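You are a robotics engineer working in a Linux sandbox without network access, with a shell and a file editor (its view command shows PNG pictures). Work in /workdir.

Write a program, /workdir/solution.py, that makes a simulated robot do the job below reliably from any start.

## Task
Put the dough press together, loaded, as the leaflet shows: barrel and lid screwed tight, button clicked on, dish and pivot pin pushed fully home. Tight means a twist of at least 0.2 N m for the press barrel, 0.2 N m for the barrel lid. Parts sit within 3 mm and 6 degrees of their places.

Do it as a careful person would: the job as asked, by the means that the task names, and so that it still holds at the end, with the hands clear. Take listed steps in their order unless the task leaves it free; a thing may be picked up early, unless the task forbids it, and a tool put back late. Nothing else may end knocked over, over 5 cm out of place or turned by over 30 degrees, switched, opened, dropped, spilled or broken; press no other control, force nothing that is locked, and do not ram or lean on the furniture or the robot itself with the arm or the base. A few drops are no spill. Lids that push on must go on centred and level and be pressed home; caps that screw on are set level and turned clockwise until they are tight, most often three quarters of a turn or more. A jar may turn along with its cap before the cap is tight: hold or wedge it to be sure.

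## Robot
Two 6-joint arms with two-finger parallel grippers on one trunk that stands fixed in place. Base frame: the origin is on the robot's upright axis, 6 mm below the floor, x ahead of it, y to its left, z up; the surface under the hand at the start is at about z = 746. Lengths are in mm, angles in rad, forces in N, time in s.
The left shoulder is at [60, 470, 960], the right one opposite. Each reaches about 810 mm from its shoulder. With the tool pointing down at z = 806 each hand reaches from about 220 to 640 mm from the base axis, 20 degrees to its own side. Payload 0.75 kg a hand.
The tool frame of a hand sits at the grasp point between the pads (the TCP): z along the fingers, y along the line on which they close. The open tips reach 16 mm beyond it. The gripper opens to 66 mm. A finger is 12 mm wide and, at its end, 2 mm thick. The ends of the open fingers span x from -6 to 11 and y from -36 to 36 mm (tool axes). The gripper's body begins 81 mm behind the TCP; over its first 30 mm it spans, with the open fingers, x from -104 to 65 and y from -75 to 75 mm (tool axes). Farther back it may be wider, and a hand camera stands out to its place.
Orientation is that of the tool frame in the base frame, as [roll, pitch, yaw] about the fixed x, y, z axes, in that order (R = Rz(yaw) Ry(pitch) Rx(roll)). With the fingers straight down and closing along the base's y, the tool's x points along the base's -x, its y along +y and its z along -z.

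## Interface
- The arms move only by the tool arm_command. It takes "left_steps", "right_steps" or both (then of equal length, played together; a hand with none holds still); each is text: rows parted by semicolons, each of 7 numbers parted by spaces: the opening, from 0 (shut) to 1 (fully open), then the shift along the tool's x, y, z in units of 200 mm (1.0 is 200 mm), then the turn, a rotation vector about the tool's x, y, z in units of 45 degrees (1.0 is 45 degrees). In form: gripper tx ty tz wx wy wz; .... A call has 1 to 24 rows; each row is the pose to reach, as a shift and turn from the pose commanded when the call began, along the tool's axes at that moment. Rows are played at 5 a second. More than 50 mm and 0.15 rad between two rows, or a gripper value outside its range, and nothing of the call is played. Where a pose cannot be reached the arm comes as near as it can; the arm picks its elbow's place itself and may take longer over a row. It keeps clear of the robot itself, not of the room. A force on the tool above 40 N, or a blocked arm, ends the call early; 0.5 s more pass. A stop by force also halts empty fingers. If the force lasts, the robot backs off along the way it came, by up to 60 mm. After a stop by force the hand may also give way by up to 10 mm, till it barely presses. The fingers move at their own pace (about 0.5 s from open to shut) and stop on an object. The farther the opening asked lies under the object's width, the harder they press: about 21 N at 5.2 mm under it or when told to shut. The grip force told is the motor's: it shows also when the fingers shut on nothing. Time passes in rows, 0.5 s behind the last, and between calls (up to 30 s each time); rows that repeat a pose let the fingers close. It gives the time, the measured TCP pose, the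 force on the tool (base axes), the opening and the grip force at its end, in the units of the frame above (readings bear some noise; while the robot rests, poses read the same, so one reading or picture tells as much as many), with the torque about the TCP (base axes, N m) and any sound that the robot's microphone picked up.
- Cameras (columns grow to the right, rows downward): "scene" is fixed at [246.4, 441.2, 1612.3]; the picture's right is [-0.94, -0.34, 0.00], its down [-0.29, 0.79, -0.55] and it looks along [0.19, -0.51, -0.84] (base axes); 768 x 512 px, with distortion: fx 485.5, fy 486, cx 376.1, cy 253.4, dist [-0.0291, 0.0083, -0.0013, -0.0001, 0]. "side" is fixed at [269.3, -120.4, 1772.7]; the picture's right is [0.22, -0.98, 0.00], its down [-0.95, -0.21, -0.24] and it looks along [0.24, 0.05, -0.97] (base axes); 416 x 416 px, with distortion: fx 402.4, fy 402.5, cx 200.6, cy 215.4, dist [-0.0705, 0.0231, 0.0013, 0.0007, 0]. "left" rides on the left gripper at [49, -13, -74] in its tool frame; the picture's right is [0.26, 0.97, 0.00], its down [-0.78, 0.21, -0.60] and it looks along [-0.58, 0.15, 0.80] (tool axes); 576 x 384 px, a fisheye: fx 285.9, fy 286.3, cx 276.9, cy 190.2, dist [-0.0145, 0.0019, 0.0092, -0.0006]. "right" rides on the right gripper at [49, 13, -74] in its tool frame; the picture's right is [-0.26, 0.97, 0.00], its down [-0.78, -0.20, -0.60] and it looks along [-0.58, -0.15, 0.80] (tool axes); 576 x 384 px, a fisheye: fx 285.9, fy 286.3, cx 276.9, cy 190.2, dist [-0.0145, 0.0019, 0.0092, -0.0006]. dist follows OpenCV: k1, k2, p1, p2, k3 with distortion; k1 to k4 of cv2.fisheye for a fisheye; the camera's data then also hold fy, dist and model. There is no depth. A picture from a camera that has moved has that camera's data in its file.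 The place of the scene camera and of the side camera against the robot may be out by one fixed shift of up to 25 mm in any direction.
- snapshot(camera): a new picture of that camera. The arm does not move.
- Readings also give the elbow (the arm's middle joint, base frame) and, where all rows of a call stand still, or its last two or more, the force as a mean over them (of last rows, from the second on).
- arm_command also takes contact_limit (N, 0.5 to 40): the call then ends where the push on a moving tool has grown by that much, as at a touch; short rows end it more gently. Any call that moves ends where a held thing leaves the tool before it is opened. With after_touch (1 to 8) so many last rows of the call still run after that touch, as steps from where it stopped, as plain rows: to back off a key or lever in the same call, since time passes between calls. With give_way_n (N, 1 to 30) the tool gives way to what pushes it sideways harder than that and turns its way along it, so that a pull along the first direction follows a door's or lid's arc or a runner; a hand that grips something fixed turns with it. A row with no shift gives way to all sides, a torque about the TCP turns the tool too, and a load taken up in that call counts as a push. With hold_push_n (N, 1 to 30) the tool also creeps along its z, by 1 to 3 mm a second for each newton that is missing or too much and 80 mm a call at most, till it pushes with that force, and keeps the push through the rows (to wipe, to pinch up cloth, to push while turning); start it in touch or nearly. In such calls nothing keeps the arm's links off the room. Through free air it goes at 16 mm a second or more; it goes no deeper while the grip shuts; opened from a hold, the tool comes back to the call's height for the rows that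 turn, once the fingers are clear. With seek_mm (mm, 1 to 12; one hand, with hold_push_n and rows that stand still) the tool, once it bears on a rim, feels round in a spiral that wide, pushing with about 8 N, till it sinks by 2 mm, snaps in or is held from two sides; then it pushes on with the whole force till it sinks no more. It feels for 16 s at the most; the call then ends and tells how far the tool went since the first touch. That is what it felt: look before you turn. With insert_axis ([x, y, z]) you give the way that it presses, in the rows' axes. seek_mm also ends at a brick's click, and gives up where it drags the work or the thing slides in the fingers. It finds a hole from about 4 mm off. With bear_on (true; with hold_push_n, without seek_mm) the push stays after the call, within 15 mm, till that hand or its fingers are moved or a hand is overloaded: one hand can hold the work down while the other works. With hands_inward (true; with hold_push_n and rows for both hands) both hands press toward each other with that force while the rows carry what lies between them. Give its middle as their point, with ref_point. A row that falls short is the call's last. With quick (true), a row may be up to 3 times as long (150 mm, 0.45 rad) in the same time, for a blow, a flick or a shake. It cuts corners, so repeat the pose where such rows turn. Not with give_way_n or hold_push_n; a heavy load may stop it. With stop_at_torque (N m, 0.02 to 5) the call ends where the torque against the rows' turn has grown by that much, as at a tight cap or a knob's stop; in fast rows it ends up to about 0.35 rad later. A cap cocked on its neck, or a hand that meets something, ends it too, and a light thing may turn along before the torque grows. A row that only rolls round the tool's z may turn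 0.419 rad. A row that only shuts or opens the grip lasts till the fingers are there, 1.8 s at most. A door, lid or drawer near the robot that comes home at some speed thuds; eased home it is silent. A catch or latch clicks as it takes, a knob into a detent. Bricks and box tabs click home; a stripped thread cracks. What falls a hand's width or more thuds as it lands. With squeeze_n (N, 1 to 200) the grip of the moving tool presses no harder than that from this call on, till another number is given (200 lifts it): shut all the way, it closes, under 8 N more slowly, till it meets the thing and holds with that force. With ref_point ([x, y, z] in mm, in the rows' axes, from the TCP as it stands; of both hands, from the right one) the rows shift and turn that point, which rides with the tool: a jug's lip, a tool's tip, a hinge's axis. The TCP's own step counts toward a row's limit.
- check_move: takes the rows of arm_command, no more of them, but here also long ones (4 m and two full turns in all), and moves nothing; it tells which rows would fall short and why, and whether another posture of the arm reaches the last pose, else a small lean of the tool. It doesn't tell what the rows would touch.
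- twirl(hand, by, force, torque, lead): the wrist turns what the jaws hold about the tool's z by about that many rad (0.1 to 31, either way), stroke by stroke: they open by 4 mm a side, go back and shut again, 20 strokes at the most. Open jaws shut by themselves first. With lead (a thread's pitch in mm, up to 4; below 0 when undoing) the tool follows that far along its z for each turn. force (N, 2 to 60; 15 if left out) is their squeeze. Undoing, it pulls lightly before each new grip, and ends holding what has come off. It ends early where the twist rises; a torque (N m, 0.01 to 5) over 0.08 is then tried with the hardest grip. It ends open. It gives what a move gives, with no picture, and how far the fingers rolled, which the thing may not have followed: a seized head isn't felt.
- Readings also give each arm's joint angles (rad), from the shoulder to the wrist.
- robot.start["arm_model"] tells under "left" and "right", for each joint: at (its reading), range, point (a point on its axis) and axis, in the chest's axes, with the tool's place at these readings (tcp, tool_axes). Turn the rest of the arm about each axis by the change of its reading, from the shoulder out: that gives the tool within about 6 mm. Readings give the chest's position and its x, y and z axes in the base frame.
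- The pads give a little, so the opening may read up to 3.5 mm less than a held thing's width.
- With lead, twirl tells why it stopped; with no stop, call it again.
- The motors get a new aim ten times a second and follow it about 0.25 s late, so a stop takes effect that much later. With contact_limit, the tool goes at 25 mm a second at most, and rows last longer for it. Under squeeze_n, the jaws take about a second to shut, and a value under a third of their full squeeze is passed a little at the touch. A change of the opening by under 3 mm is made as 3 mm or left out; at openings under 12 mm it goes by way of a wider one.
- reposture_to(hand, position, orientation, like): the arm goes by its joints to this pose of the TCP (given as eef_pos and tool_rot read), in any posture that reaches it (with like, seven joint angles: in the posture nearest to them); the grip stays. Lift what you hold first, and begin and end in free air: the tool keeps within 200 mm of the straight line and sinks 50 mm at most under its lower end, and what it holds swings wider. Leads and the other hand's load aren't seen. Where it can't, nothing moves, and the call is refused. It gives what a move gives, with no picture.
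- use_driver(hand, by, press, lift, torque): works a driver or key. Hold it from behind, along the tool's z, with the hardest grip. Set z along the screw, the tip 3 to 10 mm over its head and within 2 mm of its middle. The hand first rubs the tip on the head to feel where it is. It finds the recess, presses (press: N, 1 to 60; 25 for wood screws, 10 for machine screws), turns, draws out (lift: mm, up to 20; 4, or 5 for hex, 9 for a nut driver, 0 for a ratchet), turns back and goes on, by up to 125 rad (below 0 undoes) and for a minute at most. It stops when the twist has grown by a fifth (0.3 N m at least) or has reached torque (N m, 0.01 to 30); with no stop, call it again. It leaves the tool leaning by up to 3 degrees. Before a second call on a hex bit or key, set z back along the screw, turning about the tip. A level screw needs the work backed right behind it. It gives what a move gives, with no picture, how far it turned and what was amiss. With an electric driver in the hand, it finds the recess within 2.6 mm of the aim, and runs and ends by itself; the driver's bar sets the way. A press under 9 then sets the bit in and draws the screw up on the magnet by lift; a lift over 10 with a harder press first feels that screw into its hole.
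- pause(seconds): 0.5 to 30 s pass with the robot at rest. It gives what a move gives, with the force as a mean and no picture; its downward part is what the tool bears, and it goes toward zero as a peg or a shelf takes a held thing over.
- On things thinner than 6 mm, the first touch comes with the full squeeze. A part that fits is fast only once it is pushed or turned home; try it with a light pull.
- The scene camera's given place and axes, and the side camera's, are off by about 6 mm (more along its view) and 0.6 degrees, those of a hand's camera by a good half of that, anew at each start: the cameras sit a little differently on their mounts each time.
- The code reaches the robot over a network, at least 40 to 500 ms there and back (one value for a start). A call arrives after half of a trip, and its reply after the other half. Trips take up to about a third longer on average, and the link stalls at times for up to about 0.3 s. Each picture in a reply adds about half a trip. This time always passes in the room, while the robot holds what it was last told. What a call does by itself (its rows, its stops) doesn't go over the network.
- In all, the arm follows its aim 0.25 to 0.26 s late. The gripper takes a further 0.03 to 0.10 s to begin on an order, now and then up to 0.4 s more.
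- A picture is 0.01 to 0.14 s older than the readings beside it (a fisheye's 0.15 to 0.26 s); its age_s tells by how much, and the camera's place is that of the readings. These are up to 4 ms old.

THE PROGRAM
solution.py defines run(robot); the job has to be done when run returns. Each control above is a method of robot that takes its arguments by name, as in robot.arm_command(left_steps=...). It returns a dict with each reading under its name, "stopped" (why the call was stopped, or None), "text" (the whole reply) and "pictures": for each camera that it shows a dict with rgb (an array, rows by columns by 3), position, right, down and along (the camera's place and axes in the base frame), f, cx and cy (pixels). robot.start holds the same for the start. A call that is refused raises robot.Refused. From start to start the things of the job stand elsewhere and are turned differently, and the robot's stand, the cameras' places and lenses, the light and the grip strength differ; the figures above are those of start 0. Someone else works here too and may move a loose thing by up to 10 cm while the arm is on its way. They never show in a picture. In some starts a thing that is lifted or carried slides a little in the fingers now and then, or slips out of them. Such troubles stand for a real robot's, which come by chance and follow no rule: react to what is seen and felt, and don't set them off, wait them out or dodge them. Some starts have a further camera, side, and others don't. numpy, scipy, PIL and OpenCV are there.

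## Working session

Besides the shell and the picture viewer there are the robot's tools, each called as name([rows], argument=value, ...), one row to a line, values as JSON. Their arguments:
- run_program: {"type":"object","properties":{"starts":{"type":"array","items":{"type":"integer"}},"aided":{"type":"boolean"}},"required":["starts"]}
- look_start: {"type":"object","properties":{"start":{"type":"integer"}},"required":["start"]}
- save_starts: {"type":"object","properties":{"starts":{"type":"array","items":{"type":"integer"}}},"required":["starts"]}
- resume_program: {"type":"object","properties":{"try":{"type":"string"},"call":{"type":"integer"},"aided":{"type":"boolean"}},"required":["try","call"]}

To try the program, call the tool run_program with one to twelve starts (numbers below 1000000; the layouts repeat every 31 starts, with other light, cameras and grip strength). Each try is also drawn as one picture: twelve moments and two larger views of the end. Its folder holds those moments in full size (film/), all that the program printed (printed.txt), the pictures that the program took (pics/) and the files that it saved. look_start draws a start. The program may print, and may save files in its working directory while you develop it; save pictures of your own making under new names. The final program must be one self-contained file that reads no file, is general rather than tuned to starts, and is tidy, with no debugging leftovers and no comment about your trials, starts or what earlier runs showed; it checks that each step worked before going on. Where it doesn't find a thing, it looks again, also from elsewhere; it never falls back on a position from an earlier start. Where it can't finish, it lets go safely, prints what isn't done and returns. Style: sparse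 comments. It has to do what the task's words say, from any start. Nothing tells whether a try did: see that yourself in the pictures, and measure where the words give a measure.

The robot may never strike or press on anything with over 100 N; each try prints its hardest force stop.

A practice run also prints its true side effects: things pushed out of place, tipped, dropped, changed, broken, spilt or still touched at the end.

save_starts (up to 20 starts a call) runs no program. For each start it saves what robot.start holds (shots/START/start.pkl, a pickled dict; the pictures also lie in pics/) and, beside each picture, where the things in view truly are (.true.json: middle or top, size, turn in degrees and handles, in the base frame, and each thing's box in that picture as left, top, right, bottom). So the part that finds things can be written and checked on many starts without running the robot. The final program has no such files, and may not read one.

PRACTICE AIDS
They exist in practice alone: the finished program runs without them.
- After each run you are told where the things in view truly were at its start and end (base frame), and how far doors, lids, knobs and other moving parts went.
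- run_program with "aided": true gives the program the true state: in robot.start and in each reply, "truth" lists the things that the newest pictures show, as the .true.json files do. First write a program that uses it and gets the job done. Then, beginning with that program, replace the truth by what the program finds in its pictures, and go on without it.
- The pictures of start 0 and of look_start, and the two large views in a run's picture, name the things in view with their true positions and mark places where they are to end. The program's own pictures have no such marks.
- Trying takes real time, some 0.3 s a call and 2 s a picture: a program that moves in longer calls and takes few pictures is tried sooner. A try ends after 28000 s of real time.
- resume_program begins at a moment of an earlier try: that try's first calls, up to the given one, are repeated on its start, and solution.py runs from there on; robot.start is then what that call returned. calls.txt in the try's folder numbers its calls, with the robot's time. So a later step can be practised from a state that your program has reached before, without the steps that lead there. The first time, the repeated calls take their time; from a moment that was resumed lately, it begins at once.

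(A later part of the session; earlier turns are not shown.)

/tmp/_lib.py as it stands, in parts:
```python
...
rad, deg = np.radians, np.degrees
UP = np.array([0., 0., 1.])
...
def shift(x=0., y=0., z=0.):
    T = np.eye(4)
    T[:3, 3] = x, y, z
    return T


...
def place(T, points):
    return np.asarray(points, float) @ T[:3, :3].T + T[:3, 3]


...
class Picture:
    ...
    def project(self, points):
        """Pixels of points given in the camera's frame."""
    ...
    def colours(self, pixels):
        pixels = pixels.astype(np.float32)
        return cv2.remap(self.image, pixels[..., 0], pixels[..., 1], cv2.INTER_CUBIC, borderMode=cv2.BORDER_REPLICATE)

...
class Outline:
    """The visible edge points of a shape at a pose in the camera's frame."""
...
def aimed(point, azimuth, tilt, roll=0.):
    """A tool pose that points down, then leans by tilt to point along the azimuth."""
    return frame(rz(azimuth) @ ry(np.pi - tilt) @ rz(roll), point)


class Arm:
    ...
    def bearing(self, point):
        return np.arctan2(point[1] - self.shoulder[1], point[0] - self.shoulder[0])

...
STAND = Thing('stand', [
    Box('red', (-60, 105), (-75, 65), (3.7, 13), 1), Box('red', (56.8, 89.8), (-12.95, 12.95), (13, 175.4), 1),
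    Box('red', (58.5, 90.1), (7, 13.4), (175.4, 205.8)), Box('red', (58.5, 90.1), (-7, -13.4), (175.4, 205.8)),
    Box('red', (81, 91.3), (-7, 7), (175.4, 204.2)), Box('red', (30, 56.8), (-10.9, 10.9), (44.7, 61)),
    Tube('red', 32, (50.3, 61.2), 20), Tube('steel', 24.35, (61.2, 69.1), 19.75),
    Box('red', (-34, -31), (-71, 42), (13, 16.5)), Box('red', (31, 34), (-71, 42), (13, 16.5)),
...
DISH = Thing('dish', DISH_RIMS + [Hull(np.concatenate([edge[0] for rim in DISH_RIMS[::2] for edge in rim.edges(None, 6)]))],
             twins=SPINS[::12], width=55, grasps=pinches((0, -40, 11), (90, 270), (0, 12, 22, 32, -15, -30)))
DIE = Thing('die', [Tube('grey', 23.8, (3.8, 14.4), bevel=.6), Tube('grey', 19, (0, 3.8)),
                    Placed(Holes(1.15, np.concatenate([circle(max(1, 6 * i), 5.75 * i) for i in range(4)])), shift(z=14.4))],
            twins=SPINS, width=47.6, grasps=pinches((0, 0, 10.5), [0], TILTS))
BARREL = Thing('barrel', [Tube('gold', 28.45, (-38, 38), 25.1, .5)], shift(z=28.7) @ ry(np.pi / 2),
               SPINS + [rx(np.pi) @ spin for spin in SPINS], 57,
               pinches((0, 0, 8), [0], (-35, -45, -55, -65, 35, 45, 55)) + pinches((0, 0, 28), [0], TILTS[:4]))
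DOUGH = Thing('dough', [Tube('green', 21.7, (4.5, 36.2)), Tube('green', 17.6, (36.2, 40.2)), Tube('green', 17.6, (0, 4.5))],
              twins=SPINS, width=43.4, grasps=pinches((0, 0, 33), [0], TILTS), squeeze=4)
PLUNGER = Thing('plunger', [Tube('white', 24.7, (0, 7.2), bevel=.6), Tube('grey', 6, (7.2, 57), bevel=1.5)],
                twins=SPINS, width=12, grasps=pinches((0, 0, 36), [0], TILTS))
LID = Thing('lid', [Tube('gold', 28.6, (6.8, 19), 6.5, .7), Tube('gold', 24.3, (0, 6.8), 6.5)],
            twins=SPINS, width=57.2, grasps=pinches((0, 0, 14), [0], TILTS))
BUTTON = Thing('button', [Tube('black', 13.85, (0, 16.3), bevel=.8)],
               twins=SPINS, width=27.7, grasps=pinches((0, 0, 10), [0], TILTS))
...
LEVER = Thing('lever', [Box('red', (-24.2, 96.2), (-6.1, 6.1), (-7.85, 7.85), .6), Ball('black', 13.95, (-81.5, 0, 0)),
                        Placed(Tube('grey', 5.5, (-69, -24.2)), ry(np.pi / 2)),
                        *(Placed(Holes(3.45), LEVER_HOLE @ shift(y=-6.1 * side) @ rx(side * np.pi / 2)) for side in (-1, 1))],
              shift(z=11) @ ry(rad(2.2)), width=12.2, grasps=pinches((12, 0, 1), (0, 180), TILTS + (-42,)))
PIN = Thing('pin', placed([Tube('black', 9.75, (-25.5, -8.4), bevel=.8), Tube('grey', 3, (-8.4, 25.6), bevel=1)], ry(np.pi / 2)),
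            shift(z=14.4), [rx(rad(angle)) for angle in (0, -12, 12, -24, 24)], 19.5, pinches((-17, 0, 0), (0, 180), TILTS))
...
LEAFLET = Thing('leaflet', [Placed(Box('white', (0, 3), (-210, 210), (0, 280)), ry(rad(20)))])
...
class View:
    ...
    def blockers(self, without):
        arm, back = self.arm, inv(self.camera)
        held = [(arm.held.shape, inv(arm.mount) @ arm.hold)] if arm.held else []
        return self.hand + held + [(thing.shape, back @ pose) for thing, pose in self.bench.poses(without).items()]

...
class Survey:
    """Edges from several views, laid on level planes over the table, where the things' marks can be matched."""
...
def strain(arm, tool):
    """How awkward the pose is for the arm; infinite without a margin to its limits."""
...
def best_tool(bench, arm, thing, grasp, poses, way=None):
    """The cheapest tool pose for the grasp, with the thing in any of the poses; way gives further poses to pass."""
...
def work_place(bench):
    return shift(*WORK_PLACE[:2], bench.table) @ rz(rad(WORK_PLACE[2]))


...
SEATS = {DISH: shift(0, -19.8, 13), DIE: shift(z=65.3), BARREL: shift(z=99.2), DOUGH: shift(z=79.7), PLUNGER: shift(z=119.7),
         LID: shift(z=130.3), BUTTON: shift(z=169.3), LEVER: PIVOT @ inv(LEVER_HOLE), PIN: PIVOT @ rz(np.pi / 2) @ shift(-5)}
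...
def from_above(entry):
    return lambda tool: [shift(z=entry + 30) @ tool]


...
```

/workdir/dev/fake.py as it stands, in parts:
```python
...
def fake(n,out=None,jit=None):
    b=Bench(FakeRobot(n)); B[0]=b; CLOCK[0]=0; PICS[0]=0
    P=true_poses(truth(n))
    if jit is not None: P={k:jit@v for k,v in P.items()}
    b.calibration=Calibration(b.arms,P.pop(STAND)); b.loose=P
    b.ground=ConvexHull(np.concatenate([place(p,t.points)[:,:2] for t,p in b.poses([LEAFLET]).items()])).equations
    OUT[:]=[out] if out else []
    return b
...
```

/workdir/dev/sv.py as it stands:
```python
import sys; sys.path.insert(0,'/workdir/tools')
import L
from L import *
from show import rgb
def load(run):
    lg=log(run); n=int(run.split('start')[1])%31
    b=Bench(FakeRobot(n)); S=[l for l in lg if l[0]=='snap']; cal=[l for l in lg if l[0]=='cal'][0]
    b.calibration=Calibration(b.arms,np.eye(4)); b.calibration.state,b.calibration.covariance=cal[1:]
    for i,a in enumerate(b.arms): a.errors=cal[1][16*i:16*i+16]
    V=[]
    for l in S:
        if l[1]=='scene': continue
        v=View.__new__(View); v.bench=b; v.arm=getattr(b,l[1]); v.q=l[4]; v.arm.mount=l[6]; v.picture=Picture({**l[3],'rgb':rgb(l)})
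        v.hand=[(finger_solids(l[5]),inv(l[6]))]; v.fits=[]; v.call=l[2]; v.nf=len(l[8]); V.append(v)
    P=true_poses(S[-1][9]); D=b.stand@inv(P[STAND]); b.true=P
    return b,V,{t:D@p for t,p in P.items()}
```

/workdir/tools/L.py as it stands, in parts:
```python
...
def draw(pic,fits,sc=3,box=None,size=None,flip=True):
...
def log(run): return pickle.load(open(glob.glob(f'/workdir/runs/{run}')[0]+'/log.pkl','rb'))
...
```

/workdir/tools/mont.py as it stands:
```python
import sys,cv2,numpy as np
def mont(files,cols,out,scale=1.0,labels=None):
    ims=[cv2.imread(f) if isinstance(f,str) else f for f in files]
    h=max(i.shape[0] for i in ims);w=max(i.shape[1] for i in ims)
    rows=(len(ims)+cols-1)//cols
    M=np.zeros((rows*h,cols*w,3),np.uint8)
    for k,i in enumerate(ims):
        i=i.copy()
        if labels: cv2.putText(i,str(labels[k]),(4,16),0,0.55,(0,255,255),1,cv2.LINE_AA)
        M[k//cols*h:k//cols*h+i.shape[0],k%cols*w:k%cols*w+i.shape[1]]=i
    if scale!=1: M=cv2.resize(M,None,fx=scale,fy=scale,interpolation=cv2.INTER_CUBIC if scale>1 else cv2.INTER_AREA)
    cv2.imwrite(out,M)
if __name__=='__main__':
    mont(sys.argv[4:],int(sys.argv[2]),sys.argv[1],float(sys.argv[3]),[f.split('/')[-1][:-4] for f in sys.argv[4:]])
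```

```bash
cd /workdir && cat > /tmp/a.py <<'E'
import sys; sys.path.insert(0,'/workdir/dev')
from sv import *
I=[]
for n in (4,2,9):
    b,V,P=load(f'024_start{n}')
    print([ (k,v) for k,v in log(f'024_start{n}')[-2][9].items() if k=='leaflet'])
    O=[(Outline(v.picture,BARREL.shape,inv(v.camera)@P[BARREL],v.blockers([])),v) for v in V[4:]]
    O.sort(key=lambda o:-len(o[0].points)/norm((o[1].camera-P[BARREL])[:3,3]))
    for o,v in O[:3]:
        c=o.pixels.mean(0); l=Outline(v.picture,LEAFLET.shape,inv(v.camera)@P[LEAFLET],v.blockers([]))
        I.append(draw(v.picture,[o,l],box=(*np.maximum(c-70,0),*(c+70)),size=400))
mont(I,3,'v/m.png')
E
python3 /tmp/a.py
```

```text
[('leaflet', {'name': 'leaflet', 'centre': [814.0, -10.0, 864.0], 'size': [420.0, 193.0, 265.0], 'yaw': -99.0, 'tilt': 0, 'foot_top_z': [732.0, 997.0]})]
[('leaflet', {'name': 'leaflet', 'centre': [858.0, 59.0, 880.0], 'size': [420.0, 193.0, 265.0], 'yaw': -86.0, 'tilt': 0, 'foot_top_z': [747.0, 1013.0]})]
[('leaflet', {'name': 'leaflet', 'centre': [818.0, 154.0, 881.0], 'size': [420.0, 193.0, 265.0], 'yaw': -92.0, 'tilt': 0, 'foot_top_z': [748.0, 1014.0]})]
```

View /workdir/v/m.png

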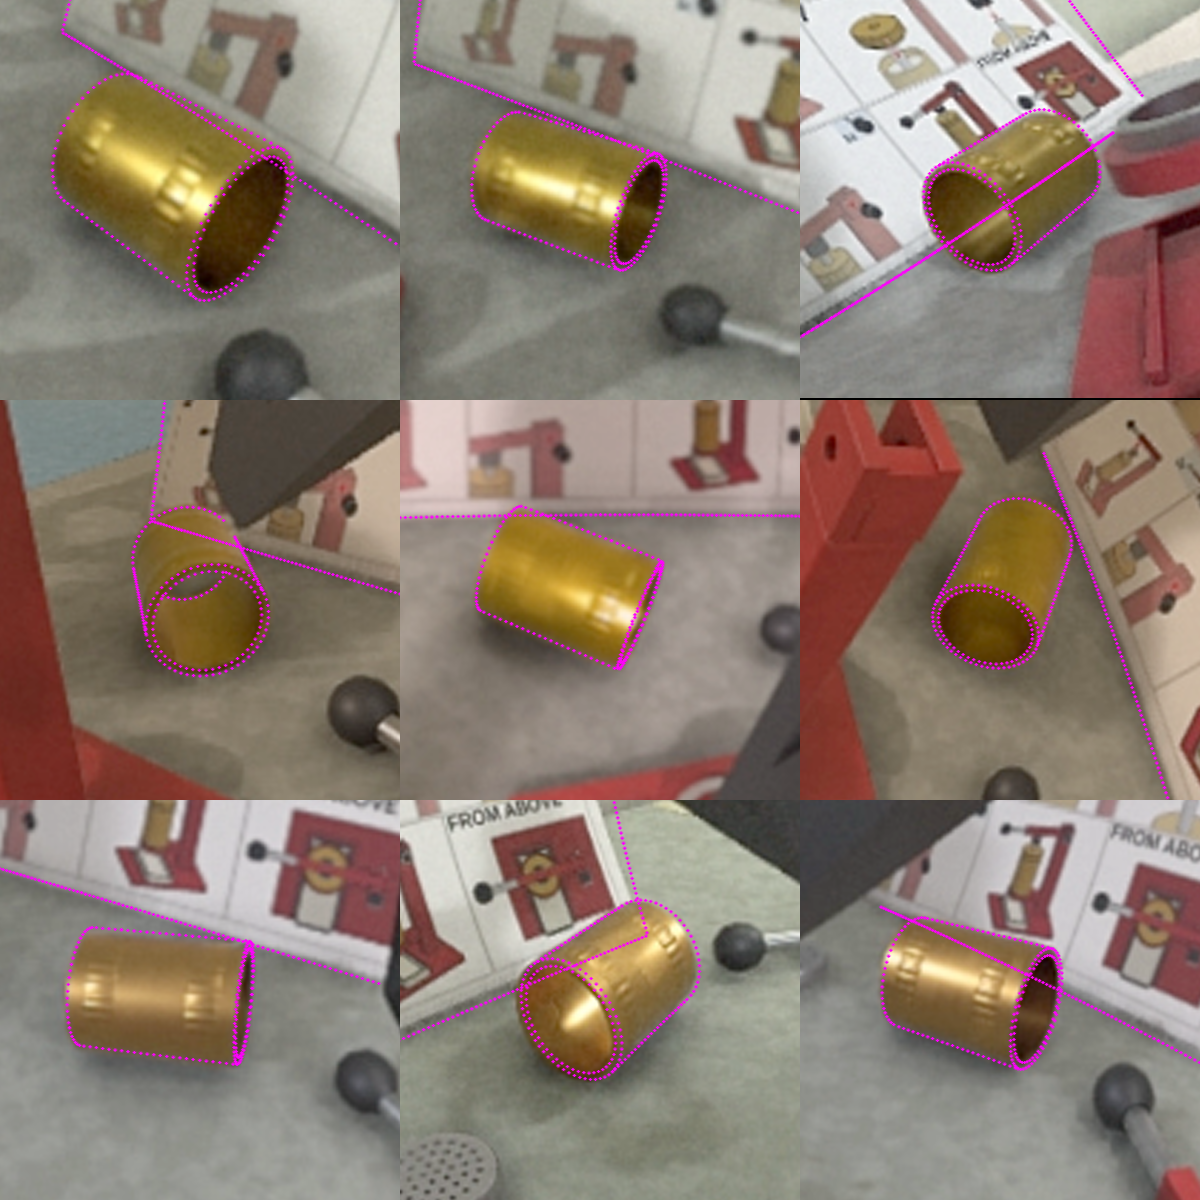

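```bash
cd /workdir && cat > /tmp/a.py <<'E'
import sys; sys.path.insert(0,'/workdir/dev')
from sv import *
Survey.GRID=np.stack(np.mgrid[100:800:2.5,-560:620:2.5,:1],-1)[:,:,0]
I=[]
for n in range(12):
    b,V,P=load(f'024_start{n}'); s=Survey([v for v in V[4:] if not v.nf],b.table,[(STAND,b.stand)]); tot=0
    for v,w in zip(s.views,s.weights):
        tot=tot+w[...,None]**2*v.picture.colours(v.picture.project(place(inv(v.camera),s.GRID+UP*b.table)))
    im=np.ascontiguousarray((255*(np.clip(tot/(sum(w**2 for w in s.weights)[...,None]+1e-6),0,255)/255)**.7).astype(np.uint8)[::-1,::-1,::-1])
    f=lambda P:np.c_[(620-P[:,1])/2.5,(800-P[:,0])/2.5].astype(np.int32)
    cv2.polylines(im,[cv2.convexHull(f(np.concatenate([place(p,t.points) for t,p in P.items() if t is not LEAFLET])))],True,(0,255,255),1)
    cv2.polylines(im,[cv2.convexHull(f(place(work_place(b),STAND.points)))],True,(255,255,0),1)
    I.append(im)
mont(I,3,'v/m.png',1,list(range(12)))
E
python3 /tmp/a.py
```

```text
(no output)
```

View /workdir/v/m.png

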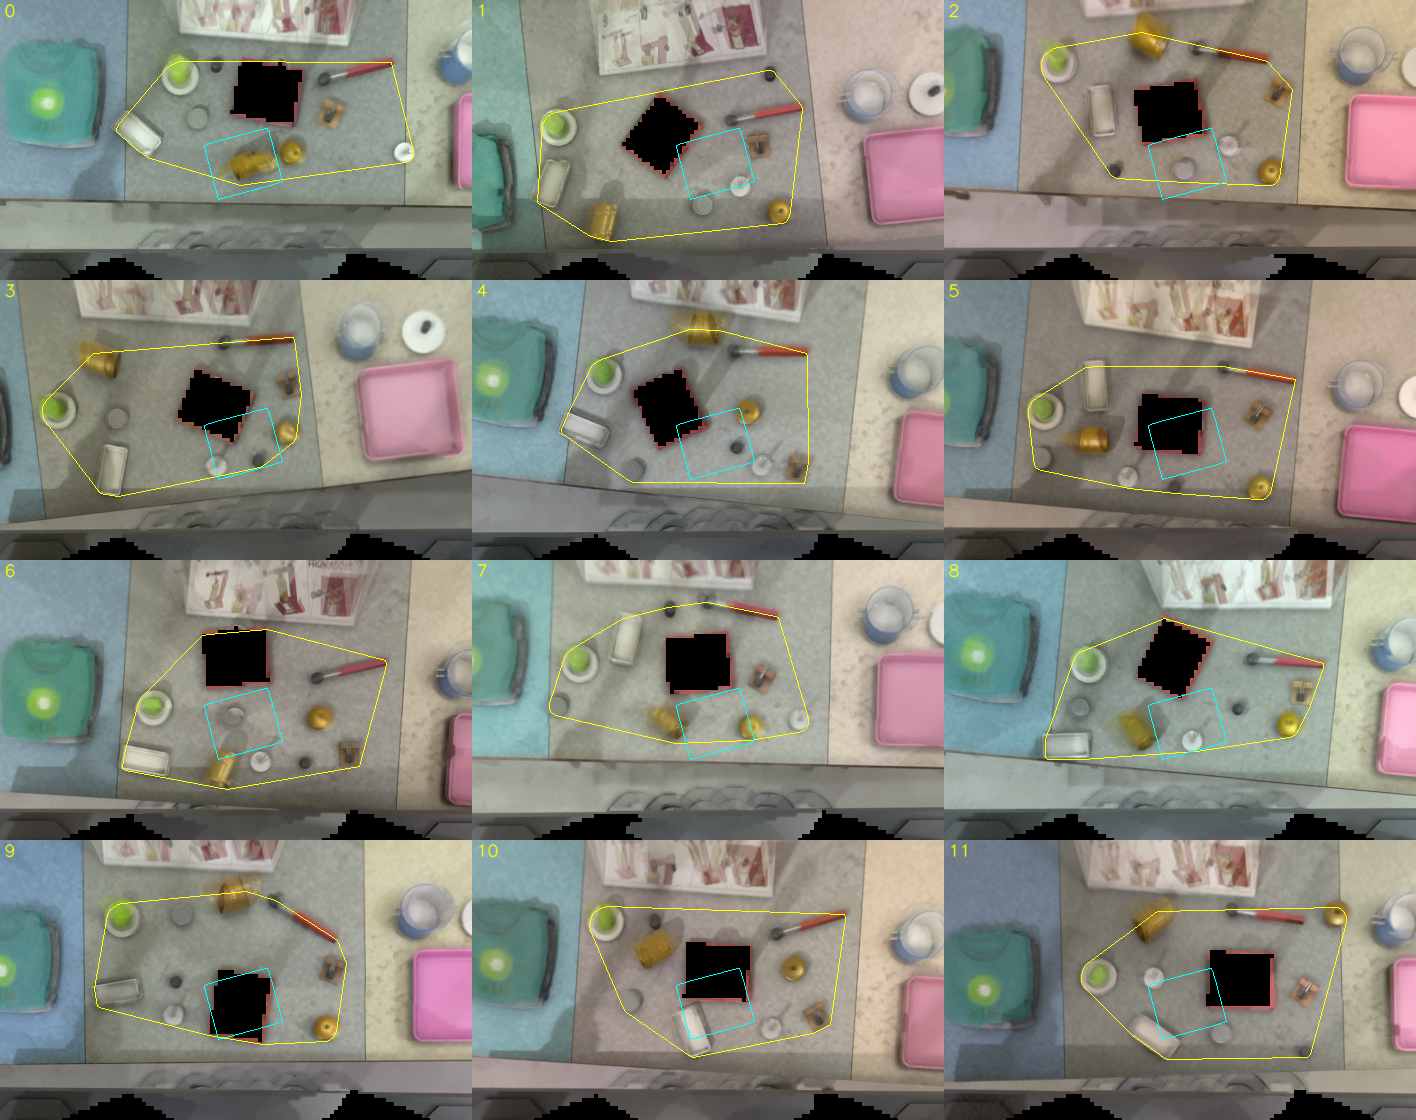

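```bash
cd /workdir && cat > dev/map_goal.py <<'E'
import sys; sys.path.insert(0,'/workdir/dev')
from fake import *
from multiprocessing import Pool
def one(g):
    x,y,yaw=g; b=fake(0); b.loose={}; b.calibration.state[[32,33,35]]=x,y,100*rad(yaw); b.calibration.state[34]=749; S=b.stand; Y=S[:3,1]; out=[]
    ways={DISH:lambda tool:[shift(*UP*up-80*Y)@tool for up in (5,40)],DIE:from_above(4),BARREL:from_above(18),DOUGH:from_above(58),PLUNGER:from_above(18),LID:from_above(46),BUTTON:from_above(8),LEVER:from_above(20),PIN:lambda tool:[shift(*UP*up-50*Y)@tool for up in (0,20)]}
    for t,w in ways.items():
        out.append([min(best_tool(b,a,t,g,[S@SEATS[t]@tw for tw in t.twins],w)[0] for g,_ in (t.grasps[:7] if t is BARREL else t.grasps)) for a in b.arms]); b.fitted[t]=SEATS[t]
    out.append([strain(a,aimed(S[:3,3]+UP*190,a.bearing(S[:3,3]),0)) for a in b.arms])
    return np.array(out)
G=[(x,y,yaw) for x,y in ((350,0),(390,35),(420,70),(390,110),(390,-40)) for yaw in range(-180,180,30)]
with Pool(2) as p: R=p.map(one,G,1)
print(' '*17,'dish    die     barrel  dough   plunger lid     button  lever   pin     screw')
for g,r in zip(G,R): print('%4d %4d %5d  '%g,' '.join(' '.join('%3.1f'%min(v,9.9) if v<np.inf else ' - ' for v in row)+'|' for row in r).replace('| ','|'))
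E
time python3 dev/map_goal.py
```

```text
                  dish    die     barrel  dough   plunger lid     button  lever   pin     screw
 350    0  -180   0.0  - |0.3 0.3|0.4 0.4|0.3 0.3|0.1 0.1|0.2 0.2|0.1 0.1|0.2 0.2|0.2 1.0|0.2 0.2|
 350    0  -150   0.0  - |0.1 0.2|0.4 0.5|0.1 0.5|0.0 0.1|0.1 0.4|0.0 0.0|2.3 0.1|0.2 0.5|0.2 0.2|
 350    0  -120   0.0 0.1|0.2 0.8|0.4 1.5|0.1 1.1|0.0 0.0|0.1 0.9|0.0 0.0|0.2 0.1|0.2 0.3|0.2 0.2|
 350    0   -90   0.1 0.1|0.2 0.2|0.4 0.5|0.1 0.5|0.0 0.1|0.0 0.4|0.0 0.0|0.1 0.1|0.6 0.3|0.2 0.2|
 350    0   -60   0.1 0.0|0.3 0.3|0.4 0.4|0.1 0.2|0.0 0.1|0.0 0.2|0.0 0.1|0.0 0.2|1.7 0.2|0.2 0.2|
 350    0   -30    -  0.0|0.2 0.1|0.4 0.4|0.1 0.1|0.0 0.0|0.0 0.1|0.0 0.0|0.1  - |2.0 0.2|0.2 0.2|
 350    0     0    -  0.0|0.2 0.2|0.4 0.4|0.1 0.1|0.0 0.0|0.1 0.1|0.0 0.0|0.2 0.2|1.6 0.3|0.2 0.2|
 350    0    30    -  0.1|0.1 0.2|0.4 0.4|0.1 0.1|0.0 0.0|0.1 0.0|0.0 0.0| -  0.1|1.3 0.6|0.2 0.2|
 350    0    60    -  0.2|0.3 0.3|0.4 0.4|0.2 0.1|0.1 0.0|0.2 0.0|0.1 0.0|0.2 0.0|1.1 1.8|0.2 0.2|
 350    0    90    -   - |0.2 0.2|0.5 0.4|0.5 0.1|0.1 0.0|0.4 0.0|0.0 0.0|0.1 0.1|0.6 2.0|0.2 0.2|
 350    0   120   0.2  - |0.8 0.2|1.5 0.4|1.1 0.1|0.0 0.0|0.9 0.1|0.0 0.0|0.1 0.2|0.3 1.6|0.2 0.2|
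 350    0   150   0.1  - |0.2 0.1|0.5 0.4|0.5 0.1|0.1 0.0|0.4 0.1|0.0 0.0|0.1 2.3|0.3 1.3|0.2 0.2|
 390   35  -180   0.0  - |0.3 0.4|0.4 0.5|0.2 0.5|0.1 0.2|0.2 0.6|0.1 0.2|0.2 0.7|0.2 1.7|0.1  - |
 390   35  -150   0.0  - |0.1 1.4|0.4 1.5|0.1 1.4|0.1 0.5|0.1 1.2|0.1 0.2|0.6 0.3|0.2 1.2|0.1  - |
 390   35  -120   0.0  - |0.2  - |0.4  - |0.1  - |0.1 1.2|0.1 1.3|0.1 0.2|0.2 0.3|0.2 0.4|0.1  - |
 390   35   -90   0.1 0.1|0.2 0.8|0.4 0.9|0.1 1.3|0.1 0.4|0.1 1.3|0.1 0.2|0.1 0.4|0.4 0.2|0.1  - |
 390   35   -60   0.1 0.0|0.3 0.3|0.4 0.4|0.1 0.5|0.1 0.2|0.1 0.6|0.1 0.2|0.1 0.9|1.6 0.2|0.1  - |
 390   35   -30    -  0.0|0.2 0.3|0.4 0.4|0.1 0.3|0.1 0.2|0.1 0.3|0.1 0.2|0.1  - |1.8 0.2|0.1  - |
 390   35     0    -  0.0|0.2 0.2|0.4 0.4|0.1 0.2|0.1 0.2|0.1 0.2|0.1 0.2|0.1 0.6|1.6 0.4|0.1  - |
 390   35    30    -  0.1|0.1 0.3|0.4 0.4|0.1 0.2|0.1 0.2|0.1 0.2|0.1 0.2|0.6 0.3|1.3 1.9|0.1  - |
 390   35    60    -   - |0.2 0.3|0.4 0.4|0.1 0.2|0.1 0.2|0.2 0.2|0.1 0.2|0.2 0.2|1.1  - |0.1  - |
 390   35    90    -   - |0.2 0.2|0.4 0.4|0.3 0.2|0.1 0.2|0.4 0.2|0.1 0.2|0.1 0.4|0.6 4.1|0.1  - |
 390   35   120   0.3  - |0.4 0.2|0.9 0.4|0.9 0.2|0.1 0.2|0.6 0.2|0.1 0.2|0.1 0.9|0.3 2.9|0.1  - |
 390   35   150   0.1  - |0.2 0.3|0.5 0.4|0.5 0.3|0.1 0.2|0.4 0.4|0.1 0.2|0.1  - |0.3 2.2|0.1  - |
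 420   70  -180   0.0  - |0.3 0.7|0.4 0.7|0.2 0.9|0.1 0.5|0.2 0.9|0.0 0.6|0.1  - |0.2 2.2|0.0  - |
 420   70  -150   0.0  - |0.1  - |0.4 2.3|0.1  - |0.1 0.9|0.1  - |0.1 0.6|0.3 0.7|0.2 1.8|0.0  - |
 420   70  -120   0.0  - |0.2  - |0.4  - |0.1  - |0.0 2.3|0.1  - |0.0 0.6|0.2 0.6|0.2 0.9|0.0  - |
 420   70   -90   0.1 0.5|0.2 1.8|0.4 1.5|0.1 1.9|0.0 0.6|0.0  - |0.0 0.7|0.1 0.7|0.3 0.3|0.0  - |
 420   70   -60   0.1 0.1|0.3 0.7|0.4 0.6|0.1 0.7|0.0 0.5|0.0 0.8|0.0 0.5|0.1  - |1.2 0.2|0.0  - |
 420   70   -30    -  0.0|0.3 0.4|0.4 0.4|0.1 0.5|0.0 0.3|0.0 0.6|0.0 0.4|0.1  - |1.7 0.3|0.0  - |
 420   70     0    -  0.1|0.2 0.3|0.4 0.4|0.1 0.3|0.0 0.3|0.0 0.4|0.0 0.4|0.1  - |1.6 0.9|0.0  - |
 420   70    30    -  1.1|0.1 0.4|0.4 0.4|0.1 0.3|0.0 0.3|0.1 0.4|0.0 0.4|0.3 0.7|1.2  - |0.0  - |
 420   70    60    -   - |0.1 0.4|0.4 0.4|0.1 0.3|0.1 0.3|0.1 0.4|0.1 0.4|0.2 0.4|1.1  - |0.0  - |
 420   70    90    -   - |0.3 0.4|0.4 0.4|0.2 0.3|0.1 0.3|0.2 0.4|0.0 0.4|0.1 0.6|0.7  - |0.0  - |
 420   70   120   0.4  - |0.2 0.3|0.5 0.4|0.7 0.3|0.0 0.3|0.3 0.4|0.0 0.4|0.1  - |0.3 4.4|0.0  - |
 420   70   150   0.1  - |0.2 0.4|0.5 0.4|0.5 0.6|0.0 0.3|0.3 0.6|0.0 0.4|0.1  - |0.3 3.6|0.0  - |
 390  110  -180   0.0  - |0.1 0.8|0.4 0.8|0.1 1.0|0.0 0.6|0.0 1.1|0.0 0.7|0.0  - |0.2 2.4|0.0  - |
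 390  110  -150   0.0  - |0.1  - |0.4  - |0.1  - |0.0 1.0|0.0  - |0.0 1.3|0.1 0.9|0.2 2.1|0.0  - |
 390  110  -120   0.0  - |0.2  - |0.4  - |0.1  - |0.0  - |0.0  - |0.0 1.0|0.1 0.8|0.2 1.7|0.0  - |
 390  110   -90   0.1  - |0.2  - |0.4  - |0.1  - |0.0 1.0|0.0  - |0.0 1.3|0.0 0.9|0.2 0.4|0.0  - |
 390  110   -60   0.1 0.3|0.3 0.9|0.4 0.8|0.1 1.0|0.0 0.6|0.0 1.2|0.0 0.7|0.0  - |0.6 0.3|0.0  - |
 390  110   -30   0.1 0.1|0.2 0.6|0.4 0.6|0.1 0.6|0.0 0.5|0.0 0.6|0.0 0.5|0.0  - |0.7 0.3|0.0  - |
 390  110     0    -  0.2|0.2 0.3|0.4 0.4|0.1 0.6|0.0 0.5|0.0 0.6|0.0 0.5|0.0  - |0.8 1.0|0.0  - |
 390  110    30    -   - |0.1 0.5|0.4 0.4|0.1 0.6|0.0 0.5|0.1 0.6|0.0 0.5|0.1 0.8|0.7  - |0.0  - |
 390  110    60    -   - |0.1 0.4|0.4 0.4|0.1 0.6|0.0 0.5|0.0 0.6|0.0 0.5|0.1 0.9|0.7  - |0.0  - |
 390  110    90   0.9  - |0.1 0.5|0.4 0.4|0.1 0.6|0.0 0.5|0.0 0.6|0.0 0.5|0.0 0.7|0.4  - |0.0  - |
 390  110   120   0.1  - |0.1 0.3|0.4 0.4|0.2 0.6|0.0 0.5|0.0 0.6|0.0 0.5|0.0  - |0.3  - |0.0  - |
 390  110   150   0.1  - |0.1 0.5|0.4 0.6|0.1 0.6|0.0 0.5|0.0 0.6|0.0 0.5|0.0  - |0.3 4.3|0.0  - |
 390  -40  -180   0.0  - |0.4 0.3|0.5 0.4|0.5 0.2|0.2 0.1|0.6 0.2|0.3 0.1|0.7 0.1|0.2 0.7| -  0.0|
 390  -40  -150   0.0  - |0.3 0.2|0.4 0.5|0.3 0.5|0.2 0.1|0.4 0.4|0.2 0.1| -  0.1|0.2 0.4| -  0.0|
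 390  -40  -120   0.0 0.1|0.2 0.3|0.4 0.8|0.2 0.8|0.2 0.1|0.2 0.4|0.2 0.1|1.0 0.1|0.4 0.3| -  0.0|
 390  -40   -90   0.2 0.1|0.3 0.2|0.4 0.4|0.2 0.3|0.2 0.1|0.2 0.3|0.2 0.1|0.4 0.1|1.5 0.2| -  0.0|
 390  -40   -60    -  0.0|0.4 0.2|0.4 0.4|0.2 0.1|0.2 0.1|0.2 0.1|0.2 0.1|0.2 0.2| -  0.2| -  0.0|
 390  -40   -30    -  0.0|0.3 0.1|0.4 0.4|0.2 0.1|0.2 0.1|0.2 0.1|0.2 0.1|0.3 0.5| -  0.2| -  0.0|
 390  -40     0    -  0.0|0.2 0.2|0.4 0.4|0.2 0.1|0.2 0.1|0.2 0.1|0.2 0.1|0.7 0.1|2.9 0.3| -  0.0|
 390  -40    30    -  0.1|0.3 0.2|0.4 0.4|0.3 0.1|0.2 0.1|0.4 0.1|0.2 0.1| -  0.1|2.3 0.7| -  0.0|
 390  -40    60    -  0.3|0.4 0.3|0.4 0.4|0.5 0.1|0.2 0.1|0.6 0.1|0.3 0.1|1.1 0.1|1.8 1.7| -  0.0|
 390  -40    90    -   - |0.9 0.2|1.1 0.4|1.4 0.1|0.5 0.1|1.5 0.1|0.2 0.1|0.4 0.1|1.3 1.7| -  0.0|
 390  -40   120    -   - | -  0.2| -  0.4| -  0.1|1.3 0.1|1.5 0.1|0.2 0.1|0.3 0.2|0.7 1.4| -  0.0|
 390  -40   150   0.1  - |1.7 0.1|1.5 0.4|1.4 0.1|0.5 0.1|1.6 0.1|0.2 0.1|0.3 0.5|0.3 1.1| -  0.0|
real	0m31.421s
user	1m1.605s
sys	0m0.098s
```

```bash
cd /workdir && grep -h -A22 "^[0-9]* hand " runs/012_start24/out.txt | cut -c1-230 | head -24; echo; grep -h "pushed\|^[0-9]* hand \|STROKE\|TRUE stand" runs/012_start9/out.txt runs/012_start10/out.txt | cut -c1-170 | head -70
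```

```text
27 hand left [ 0.04 -0.56 -0.83]
29 travel right [ 380.   -440.    961.54] q [ 0.12 -0.17  2.1  -0.07  1.02  0.03] vias 0 miss [-0.03 -0.16 -0.18] w 65.90 
30 travel left [273.3   81.3  797.82] q [-0.92  0.41  2.12 -1.36  0.31  1.8 ] vias 0 miss [-0.81 -0.93 -0.3 ] w 33.00 
31   fit ['stand'] score 0.63 n 295 moved [0.96 1.62 1.82] [ 0.21 -0.24  0.17]
32 glide left [273.3   81.3  777.82] miss [ 0.72 -0.2   0.38] [-0.11  0.09 -0.07] F [ 1.2 -1.4  2. ] [-0.11  0.14 -0.17] w 0.00 
33 glide left [273.3   81.3  752.82] miss [ 1.27 -0.48  1.1 ] [ 0.02 -0.08  0.14] F [-2.5  4.1  4.3] [-0.1   0.14 -0.14] w 0.00 
33 TRUE stand [404.79  85.65 733.  ] -128.00 tilt 0
34 STOP t: 93.5
left_eef_pos: [299.5, 52.1, 755.3]
left_tool_rot: [-3.126, 0.611, 1.682]
left_contact_force: [2.2, -2.2, -1.3]
left_moment: [-0.03, 0.03, -0.11]
left_gripper_width: 0.0
left_finger_force: 0.1
left_joint angles: [0.923, 0.607, 0.0, 1.969, 1.471, 0.312, -1.923]
left_elbow: [193.1, 293.9, 1172.0]
right_eef_pos: [384.4, -444.5, 962.4]
right_tool_rot: [-3.077, 0.185, -3.016]
right_contact_force: [1.6, 0.3, 1.7]
right_moment: [0.03, 0.22, -0.02]
right_gripper_width: 65.9
right_finger_force: 0.
37 glide left [285.85  56.42 751.78] miss [ 0.84 -0.55 -0.61] [-0.16 -0.12 -0.01] F [ 4.7 -4.2 -5.3] [-0.05  0.16 -0.18] w 0.00 stops so far: 1, the hardest at 40 N

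27 STROKE tow 108 cost 4.85 [452.75  -5.84] 170.83
27 hand left [-0.09 -0.55 -0.83]
33 TRUE stand [402.59  13.92 748.  ] 172.00 tilt 0
34 pushed [-10.31  -9.55   9.87] [-17.2   8.7   9.8] [ 0.1  -0.23  0.26] [19.78 15.82 -1.23 13.51 -9.52  1.89]
34 TRUE stand [415.44  10.54 748.  ] 171.00 tilt 0
35 pushed [-11.11 -10.55  10.16] [-18.7  10.5   9.4] [ 0.02 -0.22  0.23] [ 20.42  14.83   0.    14.88 -11.22   0.61]
35 TRUE stand [444.29   2.17 748.  ] 170.00 tilt 0
38 TRUE stand [444.29   2.17 748.  ] 170.00 tilt 0
41 STROKE shove 108 cost 3.64 [451.35 -50.9 ] -154.68
41 hand left [ 0.07 -0.23 -0.97]
45 TRUE stand [442.44   4.54 748.  ] 171.00 tilt 0
46 pushed [8.75 7.51 1.68] [-4.4 16.3 12.2] [ 0.14 -0.06  0.05] [-18.66   2.86   4.18 -22.19 -13.67  10.94]
46 TRUE stand [444.98  -7.94 748.  ] 175.00 tilt 0
47 pushed [10.77  7.79  2.6 ] [-2.5 11.5  6.8] [ 0.09  0.13 -0.05] [-23.14   3.69   5.5  -11.74 -17.25  -4.08]
47 TRUE stand [451.94 -30.22 748.  ] -173.00 tilt 0
48 pushed [6.98 4.38 2.97] [-5.6 15.8  9.3] [0.1  0.01 0.01] [-12.78   4.64   3.38  -8.84 -11.97  -0.15]
48 TRUE stand [460.8 -48.6 748. ] -159.00 tilt 0
51 TRUE stand [460.8 -48.6 748. ] -159.00 tilt 0
53 STROKE shove 56 cost 2.96 [419.47   0.08] -124.69
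53 hand right [ 0.08  0.4  -0.91]
58 TRUE stand [460.8 -48.6 748. ] -159.00 tilt 0
59 pushed [  7.92 -10.59  -1.18] [ -8.1 -12.3   2.6] [-0.05 -0.12 -0.01] [19.4  -0.99 -0.23 10.9   0.9   0.35]
59 TRUE stand [457.41 -40.63 748.  ] -154.00 tilt 0
60 pushed [ 15.76 -12.65   4.83] [ -4.1 -10.9   5.7] [-0.06 -0.13  0.02] [27.79  6.89  1.84 12.74  9.72  2.51]
60 TRUE stand [447.3  -25.19 748.  ] -145.00 tilt 0
61 pushed [ 7.85 -4.02  4.11] [ -8.7 -10.7   4.7] [ 0.08 -0.15  0.  ] [ 9.81  4.69  3.94 11.94  4.71 -3.15]
61 TRUE stand [441.63 -20.73 748.  ] -141.00 tilt 0
64 TRUE stand [441.63 -20.73 748.  ] -141.00 tilt 0
66 STROKE shove 46 cost 2.80 [467.65  45.58] -106.67
66 hand right [-0.14  0.38 -0.91]
70 TRUE stand [441.63 -20.73 748.  ] -141.00 tilt 0
71 pushed [-3.88 -1.19  2.23] [-13.8 -10.1  10.1] [-0.01  0.12  0.11] [ -1.41   9.28  -9.42   1.43 -10.09   4.82]
71 TRUE stand [449.    -1.95 748.  ] -133.00 tilt 0
72 pushed [-0.71 -5.23 -0.82] [-10.4 -10.4   7.3] [-0.14  0.15  0.14] [  5.39   2.1   -4.47  12.33 -11.68  -2.97]
72 TRUE stand [454.67  24.78 748.  ] -117.00 tilt 0
73 pushed [ 4.34 -7.46 -0.95] [ -9.1 -10.2   2.3] [ 0.05 -0.13  0.02] [12.21  2.47 -5.7  10.02  0.02  1.56]
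73 TRUE stand [454.01  46.25 748.  ] -106.00 tilt 0
76 TRUE stand [454.01  46.25 748.  ] -106.00 tilt 0
78 STROKE shove 16 cost 1.70 [440.33   7.59] -90.53
78 hand left [ 0.   -0.24 -0.97]
83 TRUE stand [454.01  46.25 748.  ] -106.00 tilt 0
84 pushed [ 8.64 12.4  -0.67] [ 2.9  9.3 10.6] [ 0.06  0.12 -0.11] [-24.69   2.77  -5.19 -21.49  -4.13   1.77]
84 TRUE stand [452.65  41.44 748.  ] -105.00 tilt 0
85 pushed [11.12 12.06  0.33] [-2.8 13.3  5.1] [ 0.14  0.03 -0.01] [-25.91   1.68   1.91 -27.41 -12.51   9.33]
85 TRUE stand [448.32  18.85 748.  ] -96.00 tilt 0
88 TRUE stand [446.56  15.1  748.  ] -94.00 tilt 0
90 STROKE tow 5 cost 0.43 [390.  35.] -79.52
90 hand left [-0.26 -0.49 -0.83]
95 TRUE stand [446.56  15.1  748.  ] -94.00 tilt 0
96 pushed [ 6.08 -4.36 12.08] [ 13.7 -11.1  -0.3] [ 0.04 -0.04 -0.04] [-1.19 16.93  6.77  6.73 13.48 -3.82]
96 TRUE stand [432.42  26.79 748.  ] -86.00 tilt 0
97 pushed [ 6.16 -5.44 12.45] [ 12.8 -11.9   1.7] [ 0.08  0.14 -0.14] [-1.1  15.93 11.41 10.06  8.08 -5.51]
97 TRUE stand [402.8   42.94 748.  ] -72.00 tilt 0
100 TRUE stand [402.8   42.94 748.  ] -72.00 tilt 0
102 STROKE tow -7 cost 0.14 [390.  35.] -68.48
102 hand left [-0.32 -0.25 -0.91]
107 TRUE stand [402.8   42.94 748.  ] -72.00 tilt 0
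108 pushed [6.19 2.21 3.18] [ 17.  -11.8  -3.7] [ 0.13  0.17 -0.06] [-10.76   7.06  -1.75   0.29   7.5    0.55]
108 TRUE stand [400.4  44.9 748. ] -71.00 tilt 0
111 TRUE stand [400.4  44.9 748. ] -71.00 tilt 0
141 TRUE stand [400.4  44.9 748. ] -71.00 tilt 0
169 TRUE stand [400.4  44.9 748. ] -71.00 tilt 0
201 TRUE stand [400.4  43.9 748. ] -71.00 tilt 0
20 STROKE tow -2 cost 0.75 [390.  35.] -73.31
35 hand left [-0.24 -0.51 -0.83]
39 TRUE stand [470.17  28.21 748.  ] -93.00 tilt 0
40 pushed [ 9.1  -0.31 11.46] [17.1 -9.7 -0.8] [ 0.1   0.11 -0.26] [-10.09   9.3   19.53   2.13  -3.38  -3.76]
40 TRUE stand [461.61  33.58 748.  ] -89.00 tilt 0
41 pushed [16.53  3.26 14.76] [18.1 -6.7  1.5] [ 0.21  0.01 -0.18] [-23.    19.75  12.3    2.92   8.82  -2.49]
41 TRUE stand [443.22  39.94 748.  ] -83.00 tilt 0
```

```bash
cd /workdir
python3 tools/show.py 019_start9 023_start9; grep -h "held lid\|FETCH\|fit \['lid" runs/019_start9/out.txt | cut -c1-160; grep -n "lid" dev/fit_parts.py | head -5; sed -n 1,47p dev/fit_parts.py | cut -c1-260 | tail -28
```

```text
019_start9 327l1 340r0 345l1 351l1 354l2 356l2 360r0 367l2 368r0 372r0 376l1 382l1 385l2 387l2 391r0 399l2 400r0 404r0 408l1 414l1 417l2 419l2 423r0 431l2 432r0 436r0 441l1 495r0
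023_start9 501l1 507l1 510l2 512l2 516r0 528l2 529r0 533r0 538r1 544r1 547r2 549r2 564l0 568r1 574r1 577r2 579r2 581r2 584l0 597r2 598l0 602l0
341 FETCH dough left tilt -12.00 cost 0.21
373 FETCH plunger left tilt -12.00 cost 0.19
405 FETCH lid left tilt -42.00 cost 1.90
408   fit ['lid'] score 0.82 n 90 moved [-3.27 -4.73 -2.06] [0.01 0.02 0.  ]
414   held lid score 0.48 n 85 moved [-3.06  0.56  0.65] [ 1.5  -1.75 -1.35]
417   held lid score 0.50 n 95 moved [ 0.59  0.21 -0.19] [-0.22  4.32  0.14]
419   held lid score 0.51 n 89 moved [ 0.24 -0.26 -0.24] [-0.11  2.84  0.18]
431   held lid score 0.47 n 90 moved [-0.04  0.2  -0.47] [-0.08  2.32  0.05]
12:                V.append(dict(p=p,T=inv(cam)@fix@shift(*t['centre'][:2],z0)@rz(rad(t['yaw'])),b=[(finger_solids(l[5]),inv(l[6]))],cam=cam,z0=z0,run=run))
19:M['barrel lid']=(lambda a:(lambda g:[Tube('gold',g.r,(g.z1,g.h),g.b,bevel=g.bv),Tube('gold',g.r2,(0,g.z1))])(P(a)),dict(r=28.8,z1=6,h=19,b=6.5,r2=24.3,bv=1),['z1','h','b','bv'])
M['plunger']=(lambda a:(lambda g:[Tube('white',g.r,(0,g.z1),bevel=.6),Tube('grey',g.r2,(g.z1,g.h),bevel=.8)])(P(a)),dict(r=24.5,z1=7,h=57,r2=5.5),['r','z1','r2'])
M['thrust button']=(lambda a:(lambda g:[Tube('black',g.r,(0,g.h),bevel=g.bv)])(P(a)),dict(r=14.5,h=16,bv=1),['h','bv'])
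M['dough roll']=(lambda a:(lambda g:[Tube('green',g.r,(g.z0,g.z1)),Tube('green',g.r2,(g.z1,g.h))])(P(a)),dict(r=21.7,z0=8,z1=41,h=45,r2=17.5),['z0','z1','h','r2'])
M['catch dish']=(lambda a:(lambda g:[Box('grey',(-g.x,g.x),(-g.y,g.y),(g.z0,g.h),0,6)]+[Wire('grey',(s*g.xi,-48,g.h),(s*g.xi,48,g.h),(-s,0,1)) for s in(-1,1)]+[Wire('grey',(-18,s*g.yi,g.h),(18,s*g.yi,g.h),(0,-s,1)) for s in(-1,1)])(P(a)),dict(x=28,y=57.5,z0=0,
M['press lever']=(lambda a:(lambda g:[Box('red',(g.x0,g.x1),(-g.w,g.w),(g.zc-g.t,g.zc+g.t),.6),Tube('grey',g.r,(g.xb+12,g.x0),0,shift(z=g.zc)@ry(np.pi/2)),Ball('black',g.R,(g.xb,0,g.zc))]+[Holes(g.hr,shift(g.xh,-s*g.w,g.zc)@rx(s*np.pi/2)) for s in(-1,1)])(P(a)
M['pivot pin']=(lambda a:(lambda g:[Tube('black',g.R,(g.x1,25.5),0,shift(z=g.zc)@ry(np.pi/2),.8),Tube('grey',g.r,(g.x0,g.x1),0,shift(z=g.zc)@ry(np.pi/2),.8)])(P(a)),dict(R=10,x1=8,x0=-25.5,r=3.2,zc=14),['R','x1','r'])
def dish(a):
    g=P(a); R=[Rim('white',(g.x,g.y),g.c,g.h,1,0),Rim('white',(g.x-g.w,g.y-g.w),g.c-g.w,g.h,-1,0),Rim('grey',(g.x-g.t,g.y-g.t),g.c-1,g.z0,1,-1)]
    return R+[Hull(np.concatenate([e[0] for r in(R[0],R[2]) for e in r.edges(None,6)]))]
M['catch dish']=(dish,dict(x=27,y=56.5,h=17,w=2.5,c=8,t=2,z0=.5),['x','y','w','c','t','z0'])
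def pin(a):
    g=P(a); A=shift(z=g.zc)@ry(np.pi/2)
    return [Tube('black',g.R,(-25.5,g.x1),0,A,.8),Tube('grey',g.r,(g.x1,g.x2),0,A,1),Box('wood',(g.a0,g.a1),(-g.b,g.b),(0,g.c))]+[Box('wood',(g.d0,g.d1),(s*g.e0,s*g.e1),(g.c,g.f)) for s in(-1,1)]
M['pivot pin']=(pin,dict(R=9.8,x1=-8,x2=25.5,r=3,zc=14,a0=-32,a1=27,b=25,c=3,d0=7,d1=21,e0=3.2,e1=25,f=16),['R','x1','x2','r','zc','a0','a1','b','c','d0','d1','e1','f'])
if __name__=='__main__':
  ims=[]
  for name in sys.argv[1:]:
    make,par,free=M[name]; V=views(name); out=[]
    for v in V:
        T=v['T']; sp=(4,4,2,.4,.4,3) if name!='press lever' else (4,4,2,.5,3,3)
        alts=[rz(rad(a)) for a in(range(0,60,5) if name=='noodle die' else (90,) if name=='pivot pin' else (0,))]
        F=[Fit(v['p'],make(par),T@A,sp,v['b'],WIDE[1:] if name!='noodle die' else FINE,2,start=None if name!='noodle die' else Fit(v['p'],make(par)[:2],T,sp,v['b'],WIDE[1:],2).pose@A) for A in alts]; k=int(np.argmax([f.score for f in F])); v['T0']=T@alts[k]; v
    print(name,out)
    for R,sig in((5,2),(3,1),(3,.8)): bundle(make,par,V,free,4,R,sig,sp,2,quiet=sig>.8)
    print('  z',np.array([(v['cam']@v['T'])[2,3]-v['z0'] for v in V]),'pitch',np.array([deg(np.arcsin((v['cam']@v['T'])[2,0])) for v in V]))
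    F=[Fit(v['p'],make(par),v['T'],sp,v['b'],step=2) for v in V]; print('  ',np.round([f.score for f in F],2))
    ims+=[draw(V[i]['p'],F[i],size=380) for i in np.linspace(0,len(V)-1,4).astype(int)]
  mont(ims,4,'/workdir/v/m.png')
```

```bash
cd /workdir && SC=2.2 BOX=150,90,420,330 COLS=3 python3 tools/show.py 019_start9:408,414,419 && cp v/m.png v/a.png && RAW=1 SC=2.2 BOX=150,120,420,360 COLS=3 python3 tools/show.py 019_start9:414,423,495 && python3 tools/mont.py v/m.png 1 .85 v/a.png v/m.png
```

```text
(no output)
```

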